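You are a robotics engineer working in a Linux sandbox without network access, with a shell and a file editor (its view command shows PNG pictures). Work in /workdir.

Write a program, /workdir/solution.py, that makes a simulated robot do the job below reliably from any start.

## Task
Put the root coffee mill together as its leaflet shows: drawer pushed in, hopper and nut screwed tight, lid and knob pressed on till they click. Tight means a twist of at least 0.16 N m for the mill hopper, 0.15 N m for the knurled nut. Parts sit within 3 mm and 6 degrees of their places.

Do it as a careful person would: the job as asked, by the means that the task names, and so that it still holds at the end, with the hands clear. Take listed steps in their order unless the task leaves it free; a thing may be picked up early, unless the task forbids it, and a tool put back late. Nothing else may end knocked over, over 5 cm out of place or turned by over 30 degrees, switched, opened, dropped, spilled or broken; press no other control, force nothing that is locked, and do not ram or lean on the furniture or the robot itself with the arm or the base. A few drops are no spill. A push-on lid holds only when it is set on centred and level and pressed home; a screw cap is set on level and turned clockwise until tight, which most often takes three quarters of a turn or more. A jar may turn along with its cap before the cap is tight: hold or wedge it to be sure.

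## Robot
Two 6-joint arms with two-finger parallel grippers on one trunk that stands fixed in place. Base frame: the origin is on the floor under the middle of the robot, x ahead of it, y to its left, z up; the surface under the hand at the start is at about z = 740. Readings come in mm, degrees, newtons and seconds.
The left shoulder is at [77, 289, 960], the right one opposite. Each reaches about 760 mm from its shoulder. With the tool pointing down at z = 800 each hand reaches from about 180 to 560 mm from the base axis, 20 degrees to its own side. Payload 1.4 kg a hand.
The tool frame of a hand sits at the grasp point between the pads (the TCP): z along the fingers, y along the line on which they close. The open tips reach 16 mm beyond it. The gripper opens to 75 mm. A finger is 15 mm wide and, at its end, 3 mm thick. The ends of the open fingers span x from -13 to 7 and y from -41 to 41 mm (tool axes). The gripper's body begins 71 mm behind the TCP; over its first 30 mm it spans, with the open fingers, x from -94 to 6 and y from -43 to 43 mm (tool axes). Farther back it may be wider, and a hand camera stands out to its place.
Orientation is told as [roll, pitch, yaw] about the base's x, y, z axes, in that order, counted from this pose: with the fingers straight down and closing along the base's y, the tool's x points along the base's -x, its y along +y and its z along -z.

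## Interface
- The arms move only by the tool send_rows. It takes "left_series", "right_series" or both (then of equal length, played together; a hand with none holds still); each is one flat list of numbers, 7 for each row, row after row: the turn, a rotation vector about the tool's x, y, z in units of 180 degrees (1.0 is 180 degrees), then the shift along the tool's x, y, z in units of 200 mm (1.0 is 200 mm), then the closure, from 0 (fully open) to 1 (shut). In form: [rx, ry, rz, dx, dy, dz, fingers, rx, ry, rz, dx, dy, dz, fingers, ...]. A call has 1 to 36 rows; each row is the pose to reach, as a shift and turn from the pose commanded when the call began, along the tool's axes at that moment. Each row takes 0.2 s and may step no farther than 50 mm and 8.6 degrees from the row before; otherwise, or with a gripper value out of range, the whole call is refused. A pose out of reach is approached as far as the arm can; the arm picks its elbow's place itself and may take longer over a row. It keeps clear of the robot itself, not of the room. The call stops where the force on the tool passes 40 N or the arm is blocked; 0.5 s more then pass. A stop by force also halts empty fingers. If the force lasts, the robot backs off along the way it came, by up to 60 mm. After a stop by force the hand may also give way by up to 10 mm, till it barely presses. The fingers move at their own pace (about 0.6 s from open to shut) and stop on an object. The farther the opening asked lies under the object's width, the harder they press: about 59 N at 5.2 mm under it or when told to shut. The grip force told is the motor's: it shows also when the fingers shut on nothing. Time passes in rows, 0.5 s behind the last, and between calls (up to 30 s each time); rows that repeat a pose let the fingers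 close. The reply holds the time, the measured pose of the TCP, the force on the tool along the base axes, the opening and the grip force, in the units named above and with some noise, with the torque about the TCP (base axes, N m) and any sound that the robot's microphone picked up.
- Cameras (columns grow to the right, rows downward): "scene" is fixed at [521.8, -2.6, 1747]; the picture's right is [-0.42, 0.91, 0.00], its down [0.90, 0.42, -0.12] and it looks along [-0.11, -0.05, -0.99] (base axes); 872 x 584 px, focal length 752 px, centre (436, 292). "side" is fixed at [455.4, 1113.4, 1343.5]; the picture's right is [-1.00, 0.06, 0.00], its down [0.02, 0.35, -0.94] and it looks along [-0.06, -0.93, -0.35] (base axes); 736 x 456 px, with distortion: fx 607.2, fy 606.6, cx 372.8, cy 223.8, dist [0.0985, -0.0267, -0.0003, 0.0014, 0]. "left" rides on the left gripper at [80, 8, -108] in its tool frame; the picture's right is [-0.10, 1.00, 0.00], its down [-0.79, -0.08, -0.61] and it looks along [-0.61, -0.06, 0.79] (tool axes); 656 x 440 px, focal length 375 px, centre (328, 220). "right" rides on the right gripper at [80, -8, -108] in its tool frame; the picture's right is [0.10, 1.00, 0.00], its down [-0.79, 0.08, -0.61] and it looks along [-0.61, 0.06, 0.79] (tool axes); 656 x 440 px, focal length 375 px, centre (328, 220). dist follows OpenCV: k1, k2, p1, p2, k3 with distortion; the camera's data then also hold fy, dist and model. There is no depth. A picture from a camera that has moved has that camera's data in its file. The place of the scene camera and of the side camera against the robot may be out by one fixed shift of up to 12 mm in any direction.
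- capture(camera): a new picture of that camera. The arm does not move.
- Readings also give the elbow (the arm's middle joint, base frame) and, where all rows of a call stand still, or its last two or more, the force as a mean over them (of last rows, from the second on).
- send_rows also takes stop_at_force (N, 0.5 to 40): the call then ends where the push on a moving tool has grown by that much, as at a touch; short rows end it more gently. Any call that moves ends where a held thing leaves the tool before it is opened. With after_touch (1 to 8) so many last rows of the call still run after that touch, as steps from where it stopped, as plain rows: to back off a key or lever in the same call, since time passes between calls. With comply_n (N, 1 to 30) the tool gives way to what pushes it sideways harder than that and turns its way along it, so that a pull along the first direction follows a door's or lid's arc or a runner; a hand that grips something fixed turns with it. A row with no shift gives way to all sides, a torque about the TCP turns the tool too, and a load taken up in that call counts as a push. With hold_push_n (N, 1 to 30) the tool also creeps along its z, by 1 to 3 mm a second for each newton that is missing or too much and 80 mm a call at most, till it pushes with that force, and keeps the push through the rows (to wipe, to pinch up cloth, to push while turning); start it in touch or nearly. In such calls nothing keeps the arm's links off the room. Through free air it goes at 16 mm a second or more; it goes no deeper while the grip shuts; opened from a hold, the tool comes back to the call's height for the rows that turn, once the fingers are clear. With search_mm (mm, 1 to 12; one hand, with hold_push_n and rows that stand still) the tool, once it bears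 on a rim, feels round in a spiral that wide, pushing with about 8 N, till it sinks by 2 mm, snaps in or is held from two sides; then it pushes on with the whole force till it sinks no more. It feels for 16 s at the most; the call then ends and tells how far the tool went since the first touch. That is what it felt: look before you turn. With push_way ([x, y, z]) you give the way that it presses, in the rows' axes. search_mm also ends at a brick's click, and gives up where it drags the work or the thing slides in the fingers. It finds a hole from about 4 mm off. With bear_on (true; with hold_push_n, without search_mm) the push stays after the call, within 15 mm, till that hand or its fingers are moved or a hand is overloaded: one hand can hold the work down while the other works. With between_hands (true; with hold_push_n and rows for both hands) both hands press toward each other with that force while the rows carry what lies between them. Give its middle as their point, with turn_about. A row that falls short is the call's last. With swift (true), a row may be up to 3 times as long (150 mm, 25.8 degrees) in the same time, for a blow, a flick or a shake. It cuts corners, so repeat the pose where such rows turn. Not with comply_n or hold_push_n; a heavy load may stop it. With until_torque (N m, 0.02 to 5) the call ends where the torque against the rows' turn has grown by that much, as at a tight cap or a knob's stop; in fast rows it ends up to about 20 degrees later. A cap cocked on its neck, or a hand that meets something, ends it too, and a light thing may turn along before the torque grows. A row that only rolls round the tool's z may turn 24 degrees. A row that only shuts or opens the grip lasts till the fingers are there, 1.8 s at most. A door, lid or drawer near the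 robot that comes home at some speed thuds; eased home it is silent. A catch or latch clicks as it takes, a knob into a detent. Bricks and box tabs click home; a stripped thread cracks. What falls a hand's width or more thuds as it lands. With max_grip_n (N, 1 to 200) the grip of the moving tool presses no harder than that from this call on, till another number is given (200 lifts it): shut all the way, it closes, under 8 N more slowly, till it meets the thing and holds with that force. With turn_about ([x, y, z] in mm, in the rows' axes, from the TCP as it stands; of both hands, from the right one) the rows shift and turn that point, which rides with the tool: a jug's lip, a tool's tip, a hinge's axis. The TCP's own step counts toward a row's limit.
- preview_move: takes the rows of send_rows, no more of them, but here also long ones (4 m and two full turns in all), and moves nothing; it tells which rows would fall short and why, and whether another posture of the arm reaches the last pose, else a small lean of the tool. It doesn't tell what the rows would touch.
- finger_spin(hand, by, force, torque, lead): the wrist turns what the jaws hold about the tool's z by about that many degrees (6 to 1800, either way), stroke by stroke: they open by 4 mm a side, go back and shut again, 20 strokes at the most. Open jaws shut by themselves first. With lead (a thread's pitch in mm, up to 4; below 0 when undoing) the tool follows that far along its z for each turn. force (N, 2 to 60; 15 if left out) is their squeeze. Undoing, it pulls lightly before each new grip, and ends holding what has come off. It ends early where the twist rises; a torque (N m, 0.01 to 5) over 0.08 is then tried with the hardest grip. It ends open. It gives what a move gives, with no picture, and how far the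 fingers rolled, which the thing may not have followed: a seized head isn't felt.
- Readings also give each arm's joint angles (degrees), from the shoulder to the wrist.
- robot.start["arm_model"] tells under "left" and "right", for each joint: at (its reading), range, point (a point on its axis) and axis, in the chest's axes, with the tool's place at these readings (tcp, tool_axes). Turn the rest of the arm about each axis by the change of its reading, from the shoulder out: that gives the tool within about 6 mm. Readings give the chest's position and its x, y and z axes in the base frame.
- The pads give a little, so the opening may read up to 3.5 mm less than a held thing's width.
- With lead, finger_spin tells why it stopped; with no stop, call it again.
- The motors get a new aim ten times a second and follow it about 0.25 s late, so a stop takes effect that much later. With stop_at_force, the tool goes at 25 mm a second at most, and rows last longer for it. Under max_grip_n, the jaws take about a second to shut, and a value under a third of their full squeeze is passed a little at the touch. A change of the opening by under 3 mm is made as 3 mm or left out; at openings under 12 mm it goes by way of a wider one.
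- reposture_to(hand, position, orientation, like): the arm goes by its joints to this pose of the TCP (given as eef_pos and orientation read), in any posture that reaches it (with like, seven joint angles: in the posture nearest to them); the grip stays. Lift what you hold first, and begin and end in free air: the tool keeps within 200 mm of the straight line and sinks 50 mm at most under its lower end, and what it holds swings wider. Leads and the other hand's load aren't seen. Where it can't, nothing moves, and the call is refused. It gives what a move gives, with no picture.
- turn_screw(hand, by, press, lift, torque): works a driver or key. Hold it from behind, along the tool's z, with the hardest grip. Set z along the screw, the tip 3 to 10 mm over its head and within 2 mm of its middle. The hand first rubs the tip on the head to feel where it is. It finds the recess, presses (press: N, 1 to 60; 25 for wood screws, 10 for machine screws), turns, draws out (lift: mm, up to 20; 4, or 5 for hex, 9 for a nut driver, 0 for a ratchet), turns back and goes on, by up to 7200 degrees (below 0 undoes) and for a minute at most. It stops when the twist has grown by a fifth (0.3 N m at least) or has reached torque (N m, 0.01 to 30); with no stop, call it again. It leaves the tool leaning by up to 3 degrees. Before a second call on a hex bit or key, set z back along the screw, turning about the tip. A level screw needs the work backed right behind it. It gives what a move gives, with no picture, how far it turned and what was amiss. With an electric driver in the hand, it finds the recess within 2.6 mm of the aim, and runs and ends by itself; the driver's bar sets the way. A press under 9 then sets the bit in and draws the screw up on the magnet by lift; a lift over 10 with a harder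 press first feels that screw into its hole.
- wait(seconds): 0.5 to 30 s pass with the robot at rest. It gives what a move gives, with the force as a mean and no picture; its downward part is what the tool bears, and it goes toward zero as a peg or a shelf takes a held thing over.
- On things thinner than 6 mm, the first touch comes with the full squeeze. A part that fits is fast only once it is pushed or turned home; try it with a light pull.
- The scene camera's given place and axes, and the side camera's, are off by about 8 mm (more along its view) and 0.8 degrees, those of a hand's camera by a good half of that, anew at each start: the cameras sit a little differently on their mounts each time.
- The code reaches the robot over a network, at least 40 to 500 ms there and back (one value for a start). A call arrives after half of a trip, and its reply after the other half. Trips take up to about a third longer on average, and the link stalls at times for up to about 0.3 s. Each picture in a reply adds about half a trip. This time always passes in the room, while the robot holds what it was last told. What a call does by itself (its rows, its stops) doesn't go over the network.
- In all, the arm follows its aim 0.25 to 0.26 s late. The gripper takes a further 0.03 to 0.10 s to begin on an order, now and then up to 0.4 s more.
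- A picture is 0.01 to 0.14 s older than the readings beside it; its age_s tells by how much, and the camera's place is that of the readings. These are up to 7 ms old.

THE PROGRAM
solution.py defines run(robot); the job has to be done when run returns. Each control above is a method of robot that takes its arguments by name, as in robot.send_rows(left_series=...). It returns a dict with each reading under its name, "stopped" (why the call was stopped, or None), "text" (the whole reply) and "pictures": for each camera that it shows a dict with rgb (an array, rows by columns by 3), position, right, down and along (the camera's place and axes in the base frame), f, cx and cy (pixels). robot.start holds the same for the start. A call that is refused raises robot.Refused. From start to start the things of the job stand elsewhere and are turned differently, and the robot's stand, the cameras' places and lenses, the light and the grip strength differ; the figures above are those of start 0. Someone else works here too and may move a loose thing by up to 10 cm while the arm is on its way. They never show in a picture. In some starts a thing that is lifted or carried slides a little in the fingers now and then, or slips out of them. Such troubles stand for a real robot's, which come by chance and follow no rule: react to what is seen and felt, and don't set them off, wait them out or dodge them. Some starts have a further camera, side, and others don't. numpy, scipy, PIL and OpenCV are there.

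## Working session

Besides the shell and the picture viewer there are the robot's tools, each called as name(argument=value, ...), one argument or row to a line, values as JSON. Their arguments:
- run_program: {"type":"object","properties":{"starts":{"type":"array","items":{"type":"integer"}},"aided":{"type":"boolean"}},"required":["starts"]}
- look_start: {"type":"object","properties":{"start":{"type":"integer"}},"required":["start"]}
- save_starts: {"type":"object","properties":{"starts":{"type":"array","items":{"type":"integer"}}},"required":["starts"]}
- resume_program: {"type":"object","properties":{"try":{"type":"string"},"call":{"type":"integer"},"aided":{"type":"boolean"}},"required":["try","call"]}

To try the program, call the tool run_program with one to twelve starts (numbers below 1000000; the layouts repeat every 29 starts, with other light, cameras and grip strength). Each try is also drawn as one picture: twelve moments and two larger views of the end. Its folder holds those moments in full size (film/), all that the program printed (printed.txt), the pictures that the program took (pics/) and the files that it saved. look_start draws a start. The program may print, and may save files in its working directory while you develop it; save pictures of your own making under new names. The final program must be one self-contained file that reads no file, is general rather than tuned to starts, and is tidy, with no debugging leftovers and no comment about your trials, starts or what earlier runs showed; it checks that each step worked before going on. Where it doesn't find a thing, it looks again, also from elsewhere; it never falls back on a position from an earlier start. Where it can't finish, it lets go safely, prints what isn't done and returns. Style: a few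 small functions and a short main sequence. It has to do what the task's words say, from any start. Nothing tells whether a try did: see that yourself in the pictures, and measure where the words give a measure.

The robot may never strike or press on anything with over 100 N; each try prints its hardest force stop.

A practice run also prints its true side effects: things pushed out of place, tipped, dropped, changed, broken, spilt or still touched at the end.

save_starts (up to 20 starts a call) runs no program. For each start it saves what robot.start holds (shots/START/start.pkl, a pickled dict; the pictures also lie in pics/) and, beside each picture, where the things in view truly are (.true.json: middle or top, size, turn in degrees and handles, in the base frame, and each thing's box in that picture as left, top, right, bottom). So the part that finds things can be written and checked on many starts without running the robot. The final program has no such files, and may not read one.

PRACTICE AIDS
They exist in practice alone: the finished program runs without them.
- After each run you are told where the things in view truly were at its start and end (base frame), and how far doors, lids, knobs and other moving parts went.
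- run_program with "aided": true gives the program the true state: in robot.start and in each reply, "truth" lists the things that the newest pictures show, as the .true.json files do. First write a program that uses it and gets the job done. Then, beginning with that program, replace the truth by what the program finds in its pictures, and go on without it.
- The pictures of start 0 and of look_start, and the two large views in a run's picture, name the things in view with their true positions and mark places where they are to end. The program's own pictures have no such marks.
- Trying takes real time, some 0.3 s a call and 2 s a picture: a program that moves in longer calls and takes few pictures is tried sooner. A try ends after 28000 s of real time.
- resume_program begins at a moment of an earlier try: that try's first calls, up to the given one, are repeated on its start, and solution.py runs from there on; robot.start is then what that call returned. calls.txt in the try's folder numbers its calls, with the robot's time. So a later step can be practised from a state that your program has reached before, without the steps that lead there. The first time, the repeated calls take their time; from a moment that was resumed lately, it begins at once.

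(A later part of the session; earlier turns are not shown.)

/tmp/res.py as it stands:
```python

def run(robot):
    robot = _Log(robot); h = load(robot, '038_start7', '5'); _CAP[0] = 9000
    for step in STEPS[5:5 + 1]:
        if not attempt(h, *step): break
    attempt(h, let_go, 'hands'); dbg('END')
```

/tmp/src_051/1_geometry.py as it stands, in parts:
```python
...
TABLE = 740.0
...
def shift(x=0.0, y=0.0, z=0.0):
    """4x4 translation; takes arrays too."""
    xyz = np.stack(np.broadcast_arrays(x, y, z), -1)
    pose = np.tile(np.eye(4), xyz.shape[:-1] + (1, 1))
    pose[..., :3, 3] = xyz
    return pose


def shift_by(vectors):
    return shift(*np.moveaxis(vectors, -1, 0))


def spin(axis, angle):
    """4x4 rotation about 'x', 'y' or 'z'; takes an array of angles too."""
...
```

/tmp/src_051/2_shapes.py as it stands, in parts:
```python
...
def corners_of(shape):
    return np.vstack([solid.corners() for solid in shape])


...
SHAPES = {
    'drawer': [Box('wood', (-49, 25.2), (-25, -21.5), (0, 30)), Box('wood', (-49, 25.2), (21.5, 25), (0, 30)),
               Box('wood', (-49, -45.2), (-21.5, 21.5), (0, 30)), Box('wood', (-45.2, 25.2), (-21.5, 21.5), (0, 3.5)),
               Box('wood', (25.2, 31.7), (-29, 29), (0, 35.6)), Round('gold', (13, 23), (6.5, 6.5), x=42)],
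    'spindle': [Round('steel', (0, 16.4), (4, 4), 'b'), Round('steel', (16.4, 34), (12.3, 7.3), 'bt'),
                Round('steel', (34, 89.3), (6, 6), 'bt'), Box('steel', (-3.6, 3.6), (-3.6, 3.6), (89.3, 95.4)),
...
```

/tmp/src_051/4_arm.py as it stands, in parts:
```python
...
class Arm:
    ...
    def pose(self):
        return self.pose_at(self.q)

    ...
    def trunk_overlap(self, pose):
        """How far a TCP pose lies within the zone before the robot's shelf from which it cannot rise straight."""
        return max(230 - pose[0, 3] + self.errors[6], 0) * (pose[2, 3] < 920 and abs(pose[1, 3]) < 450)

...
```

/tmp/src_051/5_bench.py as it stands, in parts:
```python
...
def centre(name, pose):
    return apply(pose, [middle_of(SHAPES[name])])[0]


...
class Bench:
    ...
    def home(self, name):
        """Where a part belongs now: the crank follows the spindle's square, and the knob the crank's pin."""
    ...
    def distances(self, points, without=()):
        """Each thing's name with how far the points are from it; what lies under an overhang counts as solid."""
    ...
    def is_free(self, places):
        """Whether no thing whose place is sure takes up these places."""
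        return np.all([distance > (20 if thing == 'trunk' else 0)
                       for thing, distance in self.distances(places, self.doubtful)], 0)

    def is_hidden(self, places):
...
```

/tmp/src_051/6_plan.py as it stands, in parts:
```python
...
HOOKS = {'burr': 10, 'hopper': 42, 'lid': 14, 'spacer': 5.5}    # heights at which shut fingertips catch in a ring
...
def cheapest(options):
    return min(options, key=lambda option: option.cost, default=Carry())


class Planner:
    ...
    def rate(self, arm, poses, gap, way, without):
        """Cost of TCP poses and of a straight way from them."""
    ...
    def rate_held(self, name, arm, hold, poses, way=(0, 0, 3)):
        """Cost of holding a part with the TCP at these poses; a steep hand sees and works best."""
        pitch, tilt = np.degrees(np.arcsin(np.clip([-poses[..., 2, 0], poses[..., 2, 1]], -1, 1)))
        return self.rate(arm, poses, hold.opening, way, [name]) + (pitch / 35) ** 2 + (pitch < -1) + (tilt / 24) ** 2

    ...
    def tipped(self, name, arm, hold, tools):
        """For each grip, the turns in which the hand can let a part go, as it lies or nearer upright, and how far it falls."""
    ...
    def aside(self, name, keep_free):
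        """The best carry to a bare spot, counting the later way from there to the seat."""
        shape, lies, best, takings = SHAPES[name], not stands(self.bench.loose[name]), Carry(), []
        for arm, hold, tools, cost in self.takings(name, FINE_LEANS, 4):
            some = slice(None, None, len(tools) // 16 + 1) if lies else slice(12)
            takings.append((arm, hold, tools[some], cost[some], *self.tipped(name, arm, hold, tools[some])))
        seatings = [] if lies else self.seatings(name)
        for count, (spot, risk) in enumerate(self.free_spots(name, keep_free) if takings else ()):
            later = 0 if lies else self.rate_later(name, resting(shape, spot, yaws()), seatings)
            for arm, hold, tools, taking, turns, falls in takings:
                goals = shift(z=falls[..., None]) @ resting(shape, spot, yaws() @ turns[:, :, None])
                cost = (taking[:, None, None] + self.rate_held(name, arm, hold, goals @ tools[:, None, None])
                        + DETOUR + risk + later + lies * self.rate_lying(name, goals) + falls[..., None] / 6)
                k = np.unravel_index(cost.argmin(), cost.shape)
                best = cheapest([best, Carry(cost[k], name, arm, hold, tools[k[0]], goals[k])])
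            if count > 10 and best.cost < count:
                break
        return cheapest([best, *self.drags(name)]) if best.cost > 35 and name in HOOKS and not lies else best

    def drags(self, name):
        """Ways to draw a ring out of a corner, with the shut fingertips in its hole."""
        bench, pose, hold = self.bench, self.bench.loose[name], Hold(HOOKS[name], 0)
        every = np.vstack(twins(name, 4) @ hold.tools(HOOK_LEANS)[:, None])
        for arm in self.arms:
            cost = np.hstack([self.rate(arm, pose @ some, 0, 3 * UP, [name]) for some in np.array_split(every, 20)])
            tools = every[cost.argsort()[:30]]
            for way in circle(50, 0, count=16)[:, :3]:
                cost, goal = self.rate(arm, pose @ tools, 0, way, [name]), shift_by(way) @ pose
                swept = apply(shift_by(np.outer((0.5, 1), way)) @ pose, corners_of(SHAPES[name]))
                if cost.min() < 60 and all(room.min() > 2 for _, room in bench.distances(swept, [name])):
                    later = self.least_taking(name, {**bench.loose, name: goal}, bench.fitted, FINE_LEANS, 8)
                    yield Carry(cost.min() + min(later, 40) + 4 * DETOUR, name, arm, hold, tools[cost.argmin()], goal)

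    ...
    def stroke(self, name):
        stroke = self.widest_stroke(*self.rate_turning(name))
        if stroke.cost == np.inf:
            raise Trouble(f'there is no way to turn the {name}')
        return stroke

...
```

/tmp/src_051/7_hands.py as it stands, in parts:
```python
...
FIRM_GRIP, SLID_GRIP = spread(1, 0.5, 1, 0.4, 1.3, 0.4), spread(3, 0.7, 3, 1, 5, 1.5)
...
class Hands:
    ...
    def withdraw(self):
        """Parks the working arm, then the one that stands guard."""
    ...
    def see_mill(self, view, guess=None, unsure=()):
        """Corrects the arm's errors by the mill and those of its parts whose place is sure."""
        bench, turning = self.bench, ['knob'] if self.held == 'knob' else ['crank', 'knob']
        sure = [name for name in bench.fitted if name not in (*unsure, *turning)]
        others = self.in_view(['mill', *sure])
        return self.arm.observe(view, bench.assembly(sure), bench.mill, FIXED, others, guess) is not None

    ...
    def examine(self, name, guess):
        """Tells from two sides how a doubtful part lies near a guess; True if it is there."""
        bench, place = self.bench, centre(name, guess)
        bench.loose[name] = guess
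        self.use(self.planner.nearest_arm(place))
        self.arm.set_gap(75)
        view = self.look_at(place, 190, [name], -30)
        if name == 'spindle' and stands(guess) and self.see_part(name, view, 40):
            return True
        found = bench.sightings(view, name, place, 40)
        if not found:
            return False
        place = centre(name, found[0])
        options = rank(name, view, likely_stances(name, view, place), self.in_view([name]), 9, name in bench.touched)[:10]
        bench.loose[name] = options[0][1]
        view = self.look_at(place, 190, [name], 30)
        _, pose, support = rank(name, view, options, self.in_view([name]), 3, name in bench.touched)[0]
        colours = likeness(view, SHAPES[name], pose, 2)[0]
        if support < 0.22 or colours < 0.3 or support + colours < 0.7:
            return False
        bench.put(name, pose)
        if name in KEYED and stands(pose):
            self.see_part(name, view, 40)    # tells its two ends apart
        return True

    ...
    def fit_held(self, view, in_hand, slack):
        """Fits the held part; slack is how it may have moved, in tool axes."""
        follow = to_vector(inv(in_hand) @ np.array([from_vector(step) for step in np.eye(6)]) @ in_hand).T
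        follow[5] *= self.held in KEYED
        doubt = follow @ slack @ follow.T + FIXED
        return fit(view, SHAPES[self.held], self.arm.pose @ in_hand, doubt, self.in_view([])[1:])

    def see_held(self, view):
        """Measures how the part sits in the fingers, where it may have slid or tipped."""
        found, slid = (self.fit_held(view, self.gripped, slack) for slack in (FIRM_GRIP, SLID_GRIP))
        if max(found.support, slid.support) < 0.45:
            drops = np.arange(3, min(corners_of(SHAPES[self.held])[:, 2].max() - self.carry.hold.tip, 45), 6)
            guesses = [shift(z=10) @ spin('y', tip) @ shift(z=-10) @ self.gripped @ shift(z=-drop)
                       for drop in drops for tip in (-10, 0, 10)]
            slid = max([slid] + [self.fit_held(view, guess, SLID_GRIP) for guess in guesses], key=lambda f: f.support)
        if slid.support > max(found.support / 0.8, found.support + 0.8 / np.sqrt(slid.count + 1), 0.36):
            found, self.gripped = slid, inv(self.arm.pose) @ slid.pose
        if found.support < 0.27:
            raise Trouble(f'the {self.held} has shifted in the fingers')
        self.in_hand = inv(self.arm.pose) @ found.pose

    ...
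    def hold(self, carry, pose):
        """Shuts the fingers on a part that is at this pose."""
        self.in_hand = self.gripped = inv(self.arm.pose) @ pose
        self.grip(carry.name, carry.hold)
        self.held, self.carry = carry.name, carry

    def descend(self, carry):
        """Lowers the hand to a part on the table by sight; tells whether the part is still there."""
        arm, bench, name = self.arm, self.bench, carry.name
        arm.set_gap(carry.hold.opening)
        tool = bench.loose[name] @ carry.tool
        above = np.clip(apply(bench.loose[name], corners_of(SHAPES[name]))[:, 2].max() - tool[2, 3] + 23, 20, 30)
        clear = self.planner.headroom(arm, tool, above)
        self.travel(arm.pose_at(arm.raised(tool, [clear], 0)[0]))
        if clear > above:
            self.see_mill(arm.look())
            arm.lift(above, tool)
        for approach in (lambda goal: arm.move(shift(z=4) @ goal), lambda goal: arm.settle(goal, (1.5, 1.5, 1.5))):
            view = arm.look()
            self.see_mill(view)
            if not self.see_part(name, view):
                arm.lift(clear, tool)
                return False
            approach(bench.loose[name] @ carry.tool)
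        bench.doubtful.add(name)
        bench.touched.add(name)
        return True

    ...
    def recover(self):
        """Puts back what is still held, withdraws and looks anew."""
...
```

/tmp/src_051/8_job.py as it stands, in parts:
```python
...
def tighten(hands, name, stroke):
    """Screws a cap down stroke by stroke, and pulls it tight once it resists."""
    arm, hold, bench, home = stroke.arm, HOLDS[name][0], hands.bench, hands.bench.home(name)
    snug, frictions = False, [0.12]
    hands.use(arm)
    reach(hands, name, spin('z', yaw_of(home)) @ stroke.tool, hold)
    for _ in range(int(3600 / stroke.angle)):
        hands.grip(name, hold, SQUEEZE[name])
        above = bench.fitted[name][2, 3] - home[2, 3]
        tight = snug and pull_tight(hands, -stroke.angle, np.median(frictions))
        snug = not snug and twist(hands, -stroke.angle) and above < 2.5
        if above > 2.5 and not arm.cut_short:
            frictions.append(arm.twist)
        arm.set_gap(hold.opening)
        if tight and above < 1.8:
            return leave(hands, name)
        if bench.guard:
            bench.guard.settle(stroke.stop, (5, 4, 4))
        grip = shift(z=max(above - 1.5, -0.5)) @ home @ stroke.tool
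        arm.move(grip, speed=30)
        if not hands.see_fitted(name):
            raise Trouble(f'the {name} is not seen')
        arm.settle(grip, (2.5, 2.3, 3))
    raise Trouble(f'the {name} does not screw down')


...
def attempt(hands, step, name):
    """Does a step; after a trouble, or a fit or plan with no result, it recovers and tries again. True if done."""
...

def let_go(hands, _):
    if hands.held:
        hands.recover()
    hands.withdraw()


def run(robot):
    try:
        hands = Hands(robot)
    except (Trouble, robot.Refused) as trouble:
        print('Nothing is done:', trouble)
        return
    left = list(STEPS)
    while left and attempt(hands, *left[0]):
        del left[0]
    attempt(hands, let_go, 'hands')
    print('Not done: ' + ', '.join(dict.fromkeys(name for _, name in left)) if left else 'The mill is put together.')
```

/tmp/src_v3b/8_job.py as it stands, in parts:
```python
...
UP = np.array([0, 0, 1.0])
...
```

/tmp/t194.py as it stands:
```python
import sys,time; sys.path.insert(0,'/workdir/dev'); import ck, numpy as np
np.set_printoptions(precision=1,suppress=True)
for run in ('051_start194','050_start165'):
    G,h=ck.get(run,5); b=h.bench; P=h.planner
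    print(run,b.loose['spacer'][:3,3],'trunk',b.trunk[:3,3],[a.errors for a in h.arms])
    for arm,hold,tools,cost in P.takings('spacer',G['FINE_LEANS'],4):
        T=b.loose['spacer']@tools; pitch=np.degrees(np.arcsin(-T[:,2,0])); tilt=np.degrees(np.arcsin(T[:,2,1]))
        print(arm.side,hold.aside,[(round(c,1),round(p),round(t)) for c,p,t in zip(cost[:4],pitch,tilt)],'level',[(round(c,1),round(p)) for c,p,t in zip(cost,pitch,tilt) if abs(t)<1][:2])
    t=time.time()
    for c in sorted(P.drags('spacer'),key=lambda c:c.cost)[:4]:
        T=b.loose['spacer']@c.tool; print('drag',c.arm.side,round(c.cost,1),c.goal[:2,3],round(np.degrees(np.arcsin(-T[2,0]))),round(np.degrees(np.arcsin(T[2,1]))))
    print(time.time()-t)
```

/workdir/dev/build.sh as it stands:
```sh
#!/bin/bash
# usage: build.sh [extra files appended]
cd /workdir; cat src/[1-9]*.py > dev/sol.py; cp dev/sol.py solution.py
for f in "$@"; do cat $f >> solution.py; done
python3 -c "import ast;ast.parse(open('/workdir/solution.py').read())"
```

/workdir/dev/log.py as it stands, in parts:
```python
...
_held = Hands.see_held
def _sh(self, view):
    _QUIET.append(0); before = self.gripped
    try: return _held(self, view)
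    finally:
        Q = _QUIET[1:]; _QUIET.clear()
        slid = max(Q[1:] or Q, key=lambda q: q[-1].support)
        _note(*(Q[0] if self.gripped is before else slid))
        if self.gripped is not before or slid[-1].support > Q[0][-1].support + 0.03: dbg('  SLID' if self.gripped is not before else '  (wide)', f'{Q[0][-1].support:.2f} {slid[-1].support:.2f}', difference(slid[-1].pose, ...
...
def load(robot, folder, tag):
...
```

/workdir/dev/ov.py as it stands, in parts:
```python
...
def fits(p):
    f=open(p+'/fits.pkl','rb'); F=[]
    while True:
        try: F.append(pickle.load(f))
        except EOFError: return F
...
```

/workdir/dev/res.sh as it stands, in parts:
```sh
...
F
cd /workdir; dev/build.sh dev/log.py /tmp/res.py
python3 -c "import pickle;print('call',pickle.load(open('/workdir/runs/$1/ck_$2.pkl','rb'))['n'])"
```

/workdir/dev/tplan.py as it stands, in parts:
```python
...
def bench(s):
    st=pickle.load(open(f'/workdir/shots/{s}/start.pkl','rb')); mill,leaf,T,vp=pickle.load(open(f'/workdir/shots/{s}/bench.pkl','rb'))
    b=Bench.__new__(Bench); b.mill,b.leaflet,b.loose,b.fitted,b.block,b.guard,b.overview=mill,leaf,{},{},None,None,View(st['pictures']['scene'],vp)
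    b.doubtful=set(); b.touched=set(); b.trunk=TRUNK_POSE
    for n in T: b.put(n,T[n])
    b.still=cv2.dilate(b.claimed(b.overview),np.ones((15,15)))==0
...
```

```bash
cd /workdir; python3 - <<'E'
import sys; sys.path.insert(0,'/tmp'); from e import sub
sub('src/7_hands.py','''    def see_held(self, view):
        """Measures how the part sits in the fingers, where it may have slid or tipped."""
        found, slid = (self.fit_held(view, self.gripped, slack) for slack in (FIRM_GRIP, SLID_GRIP))
        if max(found.support, slid.support) < 0.45:
            drops = np.arange(3, min(corners_of(SHAPES[self.held])[:, 2].max() - self.carry.hold.tip, 45), 6)
            guesses = [shift(z=10) @ spin('y', tip) @ shift(z=-10) @ self.gripped @ shift(z=-drop)
                       for drop in drops for tip in (-10, 0, 10)]
            slid = max([slid] + [self.fit_held(view, guess, SLID_GRIP) for guess in guesses], key=lambda f: f.support)
''','''    def see_held(self, view, floor=TABLE):
        """Measures how the part sits in the fingers, where it may have slid or tipped, though not below a floor."""
        found, *fits = (self.fit_held(view, self.gripped, slack) for slack in (FIRM_GRIP, SLID_GRIP))
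        if max(found.support, fits[0].support) < 0.45:
            drops = np.arange(3, min(corners_of(SHAPES[self.held])[:, 2].max() - self.carry.hold.tip, 45), 6)
            guesses = [shift(z=10) @ spin('y', tip) @ shift(z=-10) @ self.gripped @ shift(z=-drop)
                       for drop in drops for tip in (-10, 0, 10)]
            fits += [self.fit_held(view, guess, SLID_GRIP) for guess in guesses]
        slid = max((wide for wide in fits if wide.pose[2, 3] > floor - 3), key=lambda f: f.support, default=found)
''')
sub('src/7_hands.py','''        self.see_mill(view)
        self.see_held(view)
''','''        self.see_mill(view)
        self.see_held(view, self.bench.home(self.held)[2, 3])
''')
sub('src/7_hands.py','''        if support < 0.22 or colours < 0.3 or support + colours < 0.7:
''','''        if support < 0.22 or colours < 0.3 or support + colours < 0.7 or not bench.is_free(centre(name, pose)[None]):
''')
sub('src/5_bench.py','''        """Whether no thing whose place is sure takes up these places."""
        return np.all([distance > (20 if thing == 'trunk' else 0)
                       for thing, distance in self.distances(places, self.doubtful)], 0)
''','''        """Whether no thing whose place is sure takes up these places, or the table under them."""
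        places = np.array([places, places * (1, 1, 0) + (TABLE + 4) * UP])
        return np.all([distance.min(0) > {'trunk': 20, 'leaflet': 10}.get(thing, 0)
                       for thing, distance in self.distances(places, self.doubtful)], 0)
''')
sub('src/6_plan.py','''        return cheapest([best, *self.drags(name)]) if best.cost > 35 and name in HOOKS and not lies else best
''','''        cornered = best.cost > (12 if self.arms[0].trunk_overlap(self.bench.loose[name]) else 35)
        return cheapest([best, *self.drags(name)]) if cornered and name in HOOKS and not lies else best
''')
sub('src/6_plan.py','''            cost = np.hstack([self.rate(arm, pose @ some, 0, 3 * UP, [name]) for some in np.array_split(every, 20)])
''','''            cost = np.hstack([self.rate_held(name, arm, hold, pose @ some) for some in np.array_split(every, 20)])
''')
sub('src/6_plan.py','''                cost, goal = self.rate(arm, pose @ tools, 0, way, [name]), shift_by(way) @ pose
''','''                cost, goal = self.rate_held(name, arm, hold, pose @ tools, way), shift_by(way) @ pose
''')
sub('src/8_job.py','''def let_go(hands, _):
    if hands.held:
        hands.recover()
    hands.withdraw()


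''','''def let_go(hands, _):
    hands.recover()


''')
sub('src/8_job.py','''    attempt(hands, let_go, 'hands')
    print(''','''    if left:
        attempt(hands, let_go, 'hands')
    print(''')
sub('dev/log.py','def _sh(self, view):','def _sh(self, view, *a):')
sub('dev/log.py','return _held(self, view)','return _held(self, view, *a)')
E
grep -n "def distance" -A7 src/2_shapes.py | head -40; cat dev/res.sh; grep -v "  fit " runs/051_start179/dbg.txt | awk '/CARRY nut right pitch 18/{p=1} p' | head -14 | cut -c1-140;  grep -v "  fit \|follow" runs/051_start189/dbg.txt | awk '/STEP screw_nut/{p=1} p' | grep -v "AT \[" | cut -c1-150 | awk 'NR<14 || NR%9==0' | head -40
```

```text
23:    def distance(self, points):
24-        low, high = np.array([self.x, self.y, self.z]).T
25-        return signed_distance(np.maximum(low - points, points - high))
26-
27-    def edges(self, eye):
28-        corners = self.corners()
29-        return [line(corners[i], corners[i | bit]) for bit in (1, 2, 4) for i in range(8) if not i & bit]
30-
--
57:    def distance(self, points):
58-        x, y, z = points.T
59-        return signed_distance(np.c_[np.hypot(x - self.x, y) - max(self.radius),
60-                                     np.maximum(self.z[0] - z, z - self.z[1])])
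61-
62-    def edges(self, eye):
63-        (z0, z1), (r0, r1) = self.z, self.radius
64-        rims = {'b': (r0, z0), 't': (r1, z1), 'h': (self.hole, z1), 'u': (self.hole, z0)}
#!/bin/bash
# res.sh FOLDER TAG LAST : build a program that resumes from a checkpoint
cat > /tmp/res.py <<F

def run(robot):
    robot = _Log(robot); h = load(robot, '$1', '$2'); _CAP[0] = 9000
    for step in STEPS[$2:$3 + 1]:
        if not attempt(h, *step): break
    attempt(h, let_go, 'hands'); dbg('END')
F
cd /workdir; dev/build.sh dev/log.py /tmp/res.py
python3 -c "import pickle;print('call',pickle.load(open('/workdir/runs/$1/ck_$2.pkl','rb'))['n'])"
[74] CARRY nut right pitch 18 18 cost 19.0 tip 2 ('aside', array([ 401.7, -420.9]), 0)
[75]   follow r 71 miss [-0.9  0.4  0.1] 
[76] t=289 descend
[78]   follow r 18 miss [2.2 0.6 2. ] 
[80]   follow r 3 miss [ 0.   0.7 -1.2] 
[82]   follow r 1 miss [ 0.8 -0.6  0.7] 
[84]   follow r 1 miss [ 2.7 -0.6  4.8] 
[85]   follow r 1 miss [0.9 0.1 4.6] 
[86]   follow r 1 miss [ 1.1 -0.2  4.2] 
[87]   follow r 0 miss [1.1 0.1 4.1] 
[88]   follow r 0 miss [ 2.  -0.3  4.1] 
[88] TROUBLE the right hand is held up
[88] t=326 recover
[90]   follow r 6 miss [ -4.2  -0.6 -10.5] 
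[327] t=1034 STEP screw_nut nut
[327] CARRY nut left pitch 23 23 cost 1.1 tip 4 SEAT
[329] t=1042 descend
[335] t=1058 take
[340] t=1074 lower nut
[341]   (wide) 0.49 0.55 [ 2.1  1.3 -1.4  0.  -0.   0. ]
[342]   (wide) 0.49 0.56 [ 2.   1.2 -1.4 -0.  -0.  -0. ]
[344]   (wide) 0.49 0.53 [ 1.5  1.  -1.1 -0.3  0.5 -0. ]
[345]   (wide) 0.50 0.54 [ 1.6  1.1 -1.2 -0.2  0.3 -0. ]
[350]   (wide) 0.50 0.54 [ 1.4  0.9 -1.1 -0.4  0.7  0. ]
[351]    TWIST False T [-2. -1. 13.] F [-4.7, -0.5, -3.3] lag [ 0.4  0.2 -0.3  0.5 -0.9  1.1] gap 23.8
[351] t=1097 leave nut
[356]    CRANK 110.3
[370]    TWIST False T [-4.  0.  5.] F [-6.4, -2.2, -0.7] lag [ 0.2  0.9 -1.3  1.1 -0.5  0.9] gap 23.8 guard [ 0.  -0.2  0.1  0.  -0.1  0. ]
[393]    SEEN nut [ -0.3   0.6 165.7] [0.3 0. ] yaw 165.9
[415]    TWIST False T [-1.  6. 10.] F [-5.3, -2.1, -1.5] lag [ 0.3  0.7 -1.   1.  -0.5  0.9] gap 23.5 guard [ 0.   0.   0.1  0.1 -0.3  0. ]
[438]    SEEN nut [  0.    0.8 164.1] [ 0.3 -0.1] yaw 165.9
[460]    TWIST False T [-7. -1.  7.] F [-9.3, -3.2, -2.6] lag [ 0.3  0.8 -1.2  1.2 -0.4  0.9] gap 23.5 guard [ 0.   0.1  0.3 -0.  -0.2  0.1]
[483]    SEEN nut [ -0.1   0.7 162.9] [0.3 0.5] yaw 165.9
[505]    TWIST False T [-11.   7.   9.] F [-8.4, -2.2, -3.9] lag [ 0.3  0.7 -1.1  1.1 -0.7  1. ] gap 23.8 guard [ 0.1  0.1  0.4 -0.1 -0.2  0.1]
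[528]    SEEN nut [ -0.3   0.8 161.9] [0.1 0.8] yaw 165.9
[550]    TWIST False T [-4. -7.  7.] F [-10.3, -4.0, -3.1] lag [ 0.3  0.6 -0.8  0.7 -0.6  0.6] gap 23.8 guard [ 0.1  0.2  0.4 -0.3 -0.2  0.1]
[573]    SEEN nut [ -0.4   0.7 161.1] [-0.1  0.8] yaw 165.9
[595]    TWIST False T [-6. -1. 18.] F [-10.2, -3.7, -3.5] lag [ 0.3  0.6 -0.8  1.  -0.6  1.2] gap 23.2 guard [-0.1  0.1  0.4 -0.2 -0.8 -0.1]
[617]    DOUBTFUL set()
[637]    TWIST True T [  7.  -3. -11.] F [4.4, 1.3, 1.9] lag [0. 0. 0. 0. 0. 0.] gap 23.2 guard [0. 0. 0. 0. 0. 0.]
[652]    PULL 0.13 yaw 172.7
[661]    PULL 0.32 yaw 147.9
[670]    PULL 0.39 yaw 121.8
[687]    SEEN nut [ -0.5   0.6 160.7] [-0.1  0.7] yaw 165.9
[697]    PULL 0.1 yaw 169.6
[706]    PULL 0.3 yaw 143.9
[716] t=2146 leave nut
[731]    TWIST False T [ -3.   4. -12.] F [-0.3, 0.7, -1.3] lag [-0.2 -0.1  0.1 -0.1  0.8 -0.5] gap 23.2
[755]   (wide) 0.56 0.63 [ 0.6 -0.4 -0.2 -1.2 -2.7  0. ]
[769]    CRANK -1.8
```

```bash
cd /workdir; python3 - <<'E'
import sys; sys.path.insert(0,'/tmp'); from e import sub
sub('src/5_bench.py','''        places = np.array([places, places * (1, 1, 0) + (TABLE + 4) * UP])
        return np.all([distance.min(0) > {'trunk': 20, 'leaflet': 10}.get(thing, 0)
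                       for thing, distance in self.distances(places, self.doubtful)], 0)
''','''        places = np.array([places, places * (1, 1, 0) + (TABLE + 4) * UP])
        unsure = [*self.doubtful] + ['block'] * ('spindle' in self.doubtful)
        return np.all([distance.min(0) > {'trunk': 20, 'leaflet': 10}.get(thing, 0)
                       for thing, distance in self.distances(places, unsure)], 0)
''')
sub('src/8_job.py','range(int(3600 / stroke.angle))','range(int(4500 / stroke.angle))')
E
dev/res.sh 051_start194 5 5; OMP_NUM_THREADS=1 python3 /tmp/t194.py | grep drag
```

```text
call 282
drag left 12.1 [ 249.5 -115.6] 27 -24
drag left 12.1 [245.7 -96.5] 27 -24
drag left 12.2 [ 245.7 -134.7] 27 -24
drag right 12.3 [ 249.5 -115.6] 23 24
drag left 12.7 [246.1 -91.7] 29 -24
drag right 13.0 [246.1 -91.7] 29 24
drag left 13.0 [242.3 -72.6] 29 -24
drag left 13.0 [ 242.3 -110.9] 29 -24
```

resume_program(
  try="051_start194",
  call=282,
)

```text
start 194: the program ran to its end; ended at 1137 s after 60 calls; force stops 0; side effects: none; picture: runs/052_start194/film.png
truly, at the start (base frame, mm): mill drawer middle [507.0, 41.0, 758.0], turned -159.0 degrees; burr spindle middle [413.0, -245.0, 794.0], turned -140.0 degrees; ring burr middle [334.0, -356.0, 748.0], turned -112.0 degrees; spacer ring middle [184.0, -105.0, 744.0], turned 13.0 degrees; mill crank middle [388.0, 83.0, 753.0], turned -128.0 degrees; mill hopper middle [624.0, -2.0, 765.0], turned 138.0 degrees; hopper lid middle [240.0, -166.0, 749.0], turned -69.0 degrees; knurled nut middle [703.0, -45.0, 748.0], turned -21.0 degrees; crank knob middle [381.0, -65.0, 754.0], turned -165.0 degrees; spindle block middle [413.0, -245.0, 748.0], turned -140.0 degrees; roof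 peg middle [181.0, -380.0, 760.0], turned -135.0 degrees; peg block middle [164.0, -397.0, 751.0], turned -135.0 degrees; roof peg middle [147.0, -414.0, 760.0], turned -135.0 degrees; leaf drying tray middle [65.0, -305.0, 751.0], turned -135.0 degrees; vent cowl middle [206.0, -475.0, 755.0], turned -135.0 degrees; coffee mill leaflet middle [602.0, -357.0, 873.0], turned -132.0 degrees
truly, at the end (base frame, mm): mill drawer middle [479.0, -98.0, 770.0], turned -135.0 degrees; burr spindle middle [493.0, -111.0, 856.0], turned -135.0 degrees; ring burr middle [493.0, -111.0, 828.0], turned -87.0 degrees; spacer ring middle [494.0, -110.0, 887.0], turned -48.0 degrees; mill crank middle [388.0, 83.0, 753.0], turned -128.0 degrees; mill hopper middle [493.0, -111.0, 845.0], turned -97.0 degrees; hopper lid middle [493.0, -111.0, 874.0], turned -108.0 degrees; knurled nut middle [703.0, -45.0, 748.0], turned -21.0 degrees; crank knob middle [309.0, -6.0, 754.0], turned -176.0 degrees; roof peg middle [147.0, -414.0, 760.0], turned -135.0 degrees; vent cowl middle [206.0, -475.0, 755.0], turned -135.0 degrees; root drying tray middle [83.0, -507.0, 751.0], turned -135.0 degrees; roof peg middle [181.0, -380.0, 760.0], turned -135.0 degrees; peg block middle [164.0, -397.0, 751.0], turned -135.0 degrees; flower drying tray middle [-41.0, -412.0, 751.0], turned -135.0 degrees; leaf drying tray middle [65.0, -305.0, 751.0], turned -135.0 degrees
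truly, parts that move: yellow mailer right inner wall turns from 90 (shut) to 0 (open) degrees: 0 at the start, 0 to 0 on the way, 0 at the end; yellow mailer right wall top turns from 90 (shut) to 0 (open) degrees: 0 at the start, 0 to 0 on the way, 0 at the end; yellow mailer right back ear turns from 90 (shut) to 0 (open) degrees: 0 at the start, 0 to 0 on the way, 0 at the end
```

```bash
cd /workdir; grep -v "  fit \|AT \[\|follow" runs/052_start194/dbg.txt | head -30 | cut -c1-150; dev/res.sh 051_start187 2 2
```

```text
[0] t=0 STEP set_on spacer
[0] CARRY spacer left pitch 30 30 cost 12.1 tip 6 ('aside', array([ 249.5, -115.6]), 0)
[5] t=982 descend
[11] t=999 drag
[14] t=1010 survey
[18]    DOUBTFUL {'spacer'}
[24]    EXAM spacer True [ 242.7 -115.1  744.5] -> [ 240.2 -113.5  744.5] tilt 0
[24] CARRY spacer right pitch 15 15 cost 2.0 tip 2 SEAT
[26] t=1049 descend
[32] t=1066 take
[37] t=1083 lower spacer
[39]   (wide) 0.55 0.58 [ 1.4  1.1 -0.8  0.5 -0.2 -0. ]
[51]   (wide) 0.60 0.65 [ 1.6  1.3 -0.9  0.6 -0.9 -0. ]
[51] t=1112 leave spacer
[54] t=1120 check spacer
[55]    SEEN spacer [ -0.   -0.1 144.1] [0.8 0. ] yaw 164.9
[55] t=1120 STEP let_go hands
[55] t=1120 recover
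[57] t=1127 survey
[60]    DOUBTFUL set()
[60] END
call 98
```

resume_program(
  try="051_start187",
  call=98,
)

```text
start 187: the program ran to its end; ended at 1051 s after 227 calls; force stops 0; side effects: none; picture: runs/053_start187/film.png
truly, at the start (base frame, mm): mill drawer middle [556.0, 115.0, 758.0], turned -55.0 degrees; burr spindle middle [388.0, -169.0, 794.0], turned -137.0 degrees; ring burr middle [435.0, -247.0, 748.0], turned 114.0 degrees; spacer ring middle [293.0, -234.0, 744.0], turned -64.0 degrees; mill crank middle [228.0, -123.0, 753.0], turned 74.0 degrees; mill hopper middle [656.0, 58.0, 765.0], turned 172.0 degrees; hopper lid middle [345.0, 1.0, 749.0], turned 14.0 degrees; knurled nut middle [398.0, -94.0, 748.0], turned -137.0 degrees; crank knob middle [618.0, -87.0, 754.0], turned 18.0 degrees; spindle block middle [388.0, -169.0, 748.0], turned -137.0 degrees; roof peg middle [216.0, -345.0, 760.0], turned -135.0 degrees; peg block middle [199.0, -362.0, 751.0], turned -135.0 degrees; roof peg middle [182.0, -379.0, 760.0], turned -135.0 degrees; vent cowl middle [242.0, -440.0, 755.0], turned -135.0 degrees; leaf drying tray middle [100.0, -270.0, 751.0], turned -135.0 degrees; root drying tray middle [118.0, -472.0, 751.0], turned -135.0 degrees
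truly, at the end (base frame, mm): mill drawer middle [516.0, -62.0, 770.0], turned -135.0 degrees; burr spindle middle [528.0, -76.0, 856.0], turned -120.0 degrees; ring burr middle [529.0, -75.0, 828.0], turned -75.0 degrees; spacer ring middle [293.0, -234.0, 744.0], turned -64.0 degrees; mill crank middle [228.0, -123.0, 753.0], turned 74.0 degrees; mill hopper middle [656.0, 58.0, 765.0], turned 172.0 degrees; hopper lid middle [345.0, 1.0, 749.0], turned 14.0 degrees; knurled nut middle [398.0, -94.0, 748.0], turned -137.0 degrees; crank knob middle [618.0, -87.0, 754.0], turned 18.0 degrees; root drying tray middle [118.0, -472.0, 751.0], turned -135.0 degrees; roof peg middle [182.0, -379.0, 760.0], turned -135.0 degrees; vent cowl middle [242.0, -440.0, 755.0], turned -135.0 degrees; peg block middle [199.0, -362.0, 751.0], turned -135.0 degrees; roof peg middle [216.0, -345.0, 760.0], turned -135.0 degrees; drying safe leaflet middle [191.0, -828.0, 873.0], turned -135.0 degrees; leaf drying tray middle [100.0, -270.0, 751.0], turned -135.0 degrees
truly, parts that move: yellow mailer right inner wall turns from 90 (shut) to 0 (open) degrees: 0 at the start, 0 to 0 on the way, 0 at the end; yellow mailer right wall top turns from 90 (shut) to 0 (open) degrees: 0 at the start, 0 to 0 on the way, 0 at the end
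Trouble with the burr: the right arm did not arrive: stopped in row 9 (right hand): the held thing left the tool; the commanded pose is now the measured one
Trouble with the burr: the burr was not found
```

```bash
cd /workdir; grep -v "  fit \|AT \[\|follow\|survey\|DOUBT\|wide" runs/053_start187/dbg.txt | head -50 | cut -c1-150
```

```text
[0] t=0 STEP set_on burr
[0] CARRY burr right pitch 30 30 cost 2.6 tip 7 SEAT
[2] t=346 descend
[8] t=361 take
[13] EVENT {'stopped': 'stopped in row 9 (right hand): the held thing left the tool; the commanded pose is now the measured one', 'heard': 'thud'}
[13] TROUBLE the right arm did not arrive: stopped in row 9 (right hand): the held thing left the tool; the commanded pose is now the measured one
[13] t=374 recover
[26]    EXAM burr True [ 523.  -233.9  747.8] -> [ 523.1 -231.1  748.3] tilt 179
[26] CARRY burr right pitch 50 -45 cost 36.5 tip 2 ('aside', array([ 367. , -334.4]), 86)
[28] t=424 descend
[35] t=443 take
[37] t=449 put_down
[50]    EXAM burr True [ 371.1 -329.5  758.7] -> [ 369.8 -325.4  759.7] tilt 100
[50] CARRY burr right pitch -25 45 cost 12.4 tip 14 ('aside', array([ 411.7, -256.5]), 30)
[52] t=512 descend
[58] t=528 take
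[60] t=534 put_down
[75]    EXAM burr True [ 411.5 -257.5  747.8] -> [ 415.1 -254.4  748.3] tilt 179
[75] CARRY burr right pitch 45 -50 cost 36.9 tip 2 ('aside', array([ 366.9, -334.4]), 86)
[77] t=596 descend
[84] t=617 take
[86] t=622 put_down
[97]    EXAM burr False [ 370.7 -295.5  747.8] -> [ 370.7 -295.5  747.8] tilt 180
[100]    EXAM burr False [ 366.6 -327.7  773.7] -> [ 366.6 -327.7  773.7] tilt 87
[105]    EXAM burr False [573.2 -21.6 758.7] -> [521.2   1.3 760. ] tilt 77
[110]    EXAM burr False [ 215.1 -154.2  758.7] -> [ 215.1 -154.2  758.7] tilt 90
[115]    EXAM burr False [ 560.8 -138.8  747.8] -> [ 560.8 -138.8  747.8] tilt 180
[122]    EXAM burr False [ 588.  -452.5  747.8] -> [ 588.  -452.5  747.8] tilt 0
[131]    EXAM burr False [ 545.3 -217.3  747.8] -> [ 549.2 -271.6  759.5] tilt 52
[136]    EXAM burr False [ 531.4 -206.2  747.8] -> [ 531.4 -206.2  747.8] tilt 180
[141] TROUBLE the burr was not found
[141] t=785 recover
[153]    EXAM burr True [ 360.8 -226.5  747.8] -> [ 364.1 -224.8  748.8] tilt 177
[153] CARRY burr left pitch 50 -45 cost 40.0 tip 3 ('aside', array([442.6, 112.3]), 87)
[158] t=854 descend
[164] t=870 take
[166] t=876 put_down
[182]    EXAM burr True [459.4 123.7 747.8] -> [460.  122.6 747.8] tilt 0
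[182] CARRY burr right pitch 30 30 cost 3.2 tip 7 SEAT
[187] t=955 descend
[194] t=973 take
[201] t=992 lower burr
[202]   SLID 0.38 0.48 [ 2.2  1.9 -3.9  1.6 -2.5  0. ]
[218] t=1028 leave burr
[221] t=1035 check burr
[222]    SEEN burr [ 0.1  0.  81.2] [ 0.6 -0.5] yaw -149.9
[222] t=1035 STEP let_go hands
[222] t=1035 recover
[227] END
```

```bash
cd /workdir; rm -f /tmp/a.png; python3 dev/ov.py 053_start187 24 26 48 50 73 75 93 97 100 147 151 153 -k4 -s0.75 -n; python3 - <<'E'
import sys; sys.path.insert(0,'/workdir/dev'); import rd
L=rd.load('/workdir/runs/053_start187',False)
print([n for n in range(40,156) if L[n][2]['pictures']])
E
```

```text
[45, 48, 50, 52, 55, 57, 69, 73, 75, 77, 80, 82, 94, 97, 100, 103, 105, 107, 110, 112, 115, 117, 119, 122, 124, 126, 129, 131, 133, 136, 141, 146, 147, 151, 153]Traceback (most recent call last):
  File "/workdir/dev/ov.py", line 18, in <module>
    im=cv2.imdecode(np.frombuffer(list(L[n][2]['pictures'].values())[0]['rgb'],np.uint8),1); h,w=im.shape[:2]
                                  ~~~~~~~~~~~~~~~~~~~~~~~~~~~~~~~~~~^^^
IndexError: list index out of range
```

```bash
cd /workdir; rm -f /tmp/a.png; python3 dev/ov.py 053_start187 24 26 50 57 69 73 75 94 97 100 147 153 -k4 -s0.75 -n
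```

```text
(no output)
```

View /tmp/a.png

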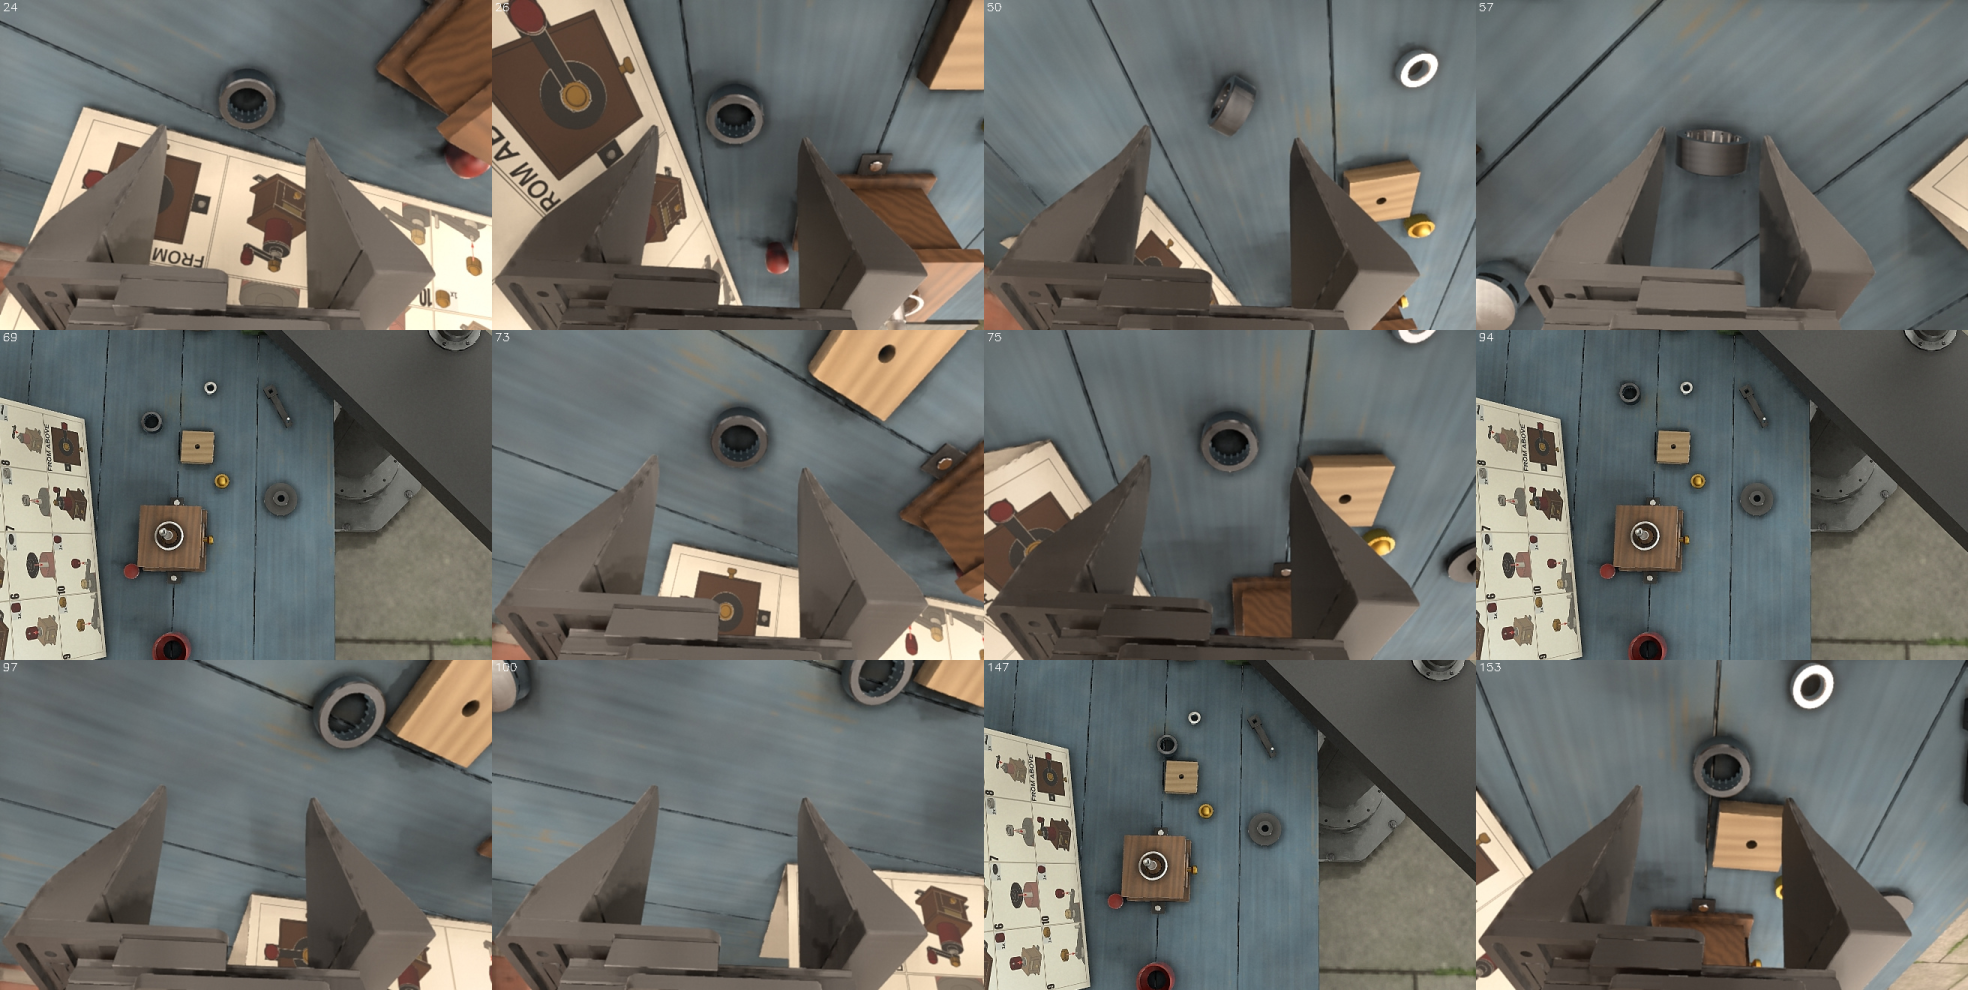

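```bash
cd /workdir; dev/res.sh 051_start196 6 6
```

```text
call 392
```

resume_program(
  try="051_start196",
  call=392,
)

```text
start 196: the program ran to its end; ended at 1357 s after 71 calls; force stops 0; side effects: none; picture: runs/054_start196/film.png
truly, at the start (base frame, mm): mill drawer middle [434.0, 115.0, 758.0], turned 168.0 degrees; burr spindle middle [623.0, -198.0, 794.0], turned -106.0 degrees; ring burr middle [541.0, 91.0, 748.0], turned -75.0 degrees; spacer ring middle [355.0, -146.0, 744.0], turned -119.0 degrees; mill crank middle [377.0, -75.0, 753.0], turned 29.0 degrees; mill hopper middle [656.0, 50.0, 765.0], turned 97.0 degrees; hopper lid middle [487.0, -159.0, 749.0], turned 20.0 degrees; knurled nut middle [711.0, 164.0, 748.0], turned -143.0 degrees; crank knob middle [480.0, -30.0, 754.0], turned 122.0 degrees; root coffee carton middle [397.0, 340.0, 750.0], turned 7.0 degrees; wrapped soap middle [542.0, 345.0, 749.0], turned -5.0 degrees; spindle block middle [623.0, -198.0, 748.0], turned -106.0 degrees; yellow mailer right inner wall middle [455.0, 444.0, 741.0], turned to 0.0 degrees (shut 90.0, open 0.0); yellow mailer right wall top middle [455.0, 477.0, 741.0], turned to 0.0 degrees (shut 90.0, open 0.0)
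truly, at the end (base frame, mm): mill drawer middle [558.0, -30.0, 770.0], turned -90.0 degrees; burr spindle middle [577.0, -30.0, 856.0], turned -85.0 degrees; ring burr middle [577.0, -30.0, 828.0], turned -91.0 degrees; spacer ring middle [578.0, -30.0, 887.0], turned -86.0 degrees; mill crank middle [611.0, -28.0, 901.0], turned 5.0 degrees; mill hopper middle [577.0, -30.0, 845.0], turned -137.0 degrees; hopper lid middle [577.0, -30.0, 874.0], turned 36.0 degrees; knurled nut middle [711.0, 164.0, 748.0], turned -143.0 degrees; crank knob middle [493.0, 71.0, 754.0], turned 122.0 degrees; leaf drying tray middle [412.0, -470.0, 751.0], turned -90.0 degrees; flower drying tray middle [412.0, -620.0, 751.0], turned -90.0 degrees; root coffee carton middle [397.0, 340.0, 750.0], turned 7.0 degrees
truly, parts that move: yellow mailer right inner wall turns from 90 (shut) to 0 (open) degrees: 0 at the start, 0 to 0 on the way, 0 at the end; yellow mailer right wall top turns from 90 (shut) to 0 (open) degrees: 0 at the start, 0 to 0 on the way, 0 at the end; yellow mailer right outer wall turns from 90 (shut) to 0 (open) degrees: -0 at the start, -0 to -0 on the way, -0 at the end; yellow mailer right back ear turns from 90 (shut) to 0 (open) degrees: 0 at the start, 0 to 0 on the way, 0 at the end; yellow mailer right front ear turns from 90 (shut) to 0 (open) degrees: -0 at the start, -0 to -0 on the way, -0 at the end; yellow mailer front wall turns from 90 (shut) to 0 (open) degrees: 0 at the start, 0 to 0 on the way, 0 at the end
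```

```bash
cd /workdir; grep -v "  fit \|follow\|survey\|DOUBT" runs/054_start196/dbg.txt | head -50 | cut -c1-150
```

```text
[0] t=0 STEP set_crank crank
[9]    SQUARE 5.37004733947883
[9] CARRY crank right pitch 45 45 cost 3.8 tip 1 SEAT
[14]    INSPECT crank False
[21]    EXAM crank True [ 461.5 -277.4  752.8] -> [ 465.8 -271.9  752.8] tilt 0
[21] CARRY crank right pitch 45 45 cost 3.8 tip 1 SEAT
[23] t=1227 descend
[31] t=1251 take
[34]   SLID 0.36 0.52 [ 1.6 -0.7 -2.4 -1.  11.9  0.2]
[36] t=1269 lower crank
[37]   (wide) 0.40 0.45 [  1.4   0.3   2.3   2.3 -11.9   0.3]
[37]    AT [  1.5  -4.5 177.3] [-0.5  1.2] yaw -173.8 gap 19.3 lag [ 0.1 -0.2  0.1 -0.4 -0.1  0.1]
[38]   (wide) 0.39 0.45 [ 1.4  0.4 -0.1 -0.1  0.9  0.5]
[38]    AT [  1.5  -4.5 177.3] [-0.6  1.3] yaw -173.8 gap 19.3 lag [ 0.1 -0.2  0.1 -0.4 -0.1  0.1]
[40]   (wide) 0.45 0.50 [1.3 0.4 0.  0.2 1.  0.4]
[40]    AT [ -2.5   1.1 172.2] [-0.1  0.5] yaw -174.7 gap 19.3 lag [ 0.1 -0.3  0.4 -0.3 -0.1  0. ]
[42]   (wide) 0.44 0.49 [1.3 0.3 0.  0.2 1.  0.5]
[42]    AT [  1.7   2.4 173.7] [-0.   0.1] yaw -174.7 gap 19.3 lag [ 0.   0.2 -0.4  0.  -0.  -0.1]
[44]   (wide) 0.47 0.52 [0.9 0.3 0.  0.2 1.2 0.5]
[44]    AT [  2.    0.2 173.1] [-0.2  0.4] yaw -174.5 gap 19.3 lag [-0.1  0.1 -0.3  0.   0.   0.1]
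[46]    AT [  2.6  -2.2 173.6] [-0.1  0.2] yaw -174.4 gap 19.3 lag [-0.1  0.1 -0.1 -0.1  0.1 -0. ]
[48]   (wide) 0.49 0.52 [1.3 0.4 0.  0.1 1.  0.3]
[48]    AT [  2.2  -1.  175.4] [-0.1 -0.1] yaw -174.4 gap 19.3 lag [-0.1  0.3 -0.4  0.1  0.1 -0. ]
[51]   (wide) 0.49 0.54 [1.7 0.4 0.  0.2 0.7 0.5]
[51]    AT [ -1.    0.5 162.2] [-0.1 -0.1] yaw -174.8 gap 19.3 lag [ 0.  -0.2  0.3 -0.2  0.1 -0. ]
[53]   SLID 0.40 0.53 [  0.7   0.1   2.4   1.5 -12.1  -0.2]
[53]    AT [ -2.9  -0.5 160.7] [  0.8 -13.4] yaw -175.3 gap 19.3 lag [-0.   0.1  0.1  0.6  0.2 -0.1]
[53]    LEAN
[55]    AT [ -1.6   0.5 159.5] [  0.5 -12.6] yaw -175.4 gap 19.3 lag [0.1 2.3 2.  5.2 1.2 0. ]
[58]    AT [  0.1   0.7 167.5] [-0.1  0.7] yaw -174.9 gap 19.3 lag [-0.1  0.2 -0.3  0.4  0.2 -0.1]
[60]    AT [ -1.4   0.7 154.2] [ 0.1 -0.5] yaw -174.7 gap 19.3 lag [ 0.1  0.1 -0.5  0.8  0.   0. ]
[62]    AT [ -2.    0.2 152.8] [ 0.1 -0.7] yaw -174.8 gap 19.3 lag [ 0.   0.3  0.1  0.2  0.2 -0. ]
[62] t=1332 leave crank
[65] t=1340 check crank
[66]    SEEN crank [ -0.2   0.1 153.9] [0.1 8.8] yaw -174.5
[66] t=1340 STEP let_go hands
[66] t=1340 recover
[71] END
```

```bash
cd /workdir; dev/build.sh dev/log.py; rm -rf /tmp/src_055; cp -r src /tmp/src_055; cd dev; OMP_NUM_THREADS=1 timeout 500 python3 fake.py 3 2>&1 | tail -3; cd ..; dev/build.sh dev/log.py; df -h /workdir | tail -1; cat dev/sum.sh
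```

```text
Trouble with the drawer: the drawer is not home
Trouble with the drawer: the drawer is not home
Not done: drawer, spindle, burr, hopper, lid, spacer, crank, nut, knob
/dev/vda        252G   21G   61G  26% /
#!/bin/bash
grep "STEP\|DROP\|EXAM\|TRUE\|CARRY\|FAIL\|FETCHED\|END\|INSPECT\|TROUBLE" /workdir/runs/$1/dbg.txt | sed -n "/STEP.* $2/,/STEP/p" | grep -v "FAIL\|TROUBLE dropped" | grep -v "${4:-XXX}" | python3 -c "
import sys,re
last=None
for l in sys.stdin:
    l=re.sub(r' +',' ',l.strip()).replace('[ ','[').split('; the comm')[0]
    if ' TRUE ' in l:
        m=re.search(r\"centre': \[(.*?)\].*?yaw': (.*?),.*?tilt': (\d+)\",l); v=m and ' '.join(m.groups()).replace('.0','').replace(',','')
        print(' T',v,end='') if v!=last else 0; last=v; continue
    l=re.sub(r'(\d)\.\d*',r'\1',l).replace('array','').replace(\"'aside',\",'')
    if 'False' in l and 'EXAM' in l: l=l.split(' ->')[0]
    print('\n'+l,end='')
print()" | head -${3:-60}
```

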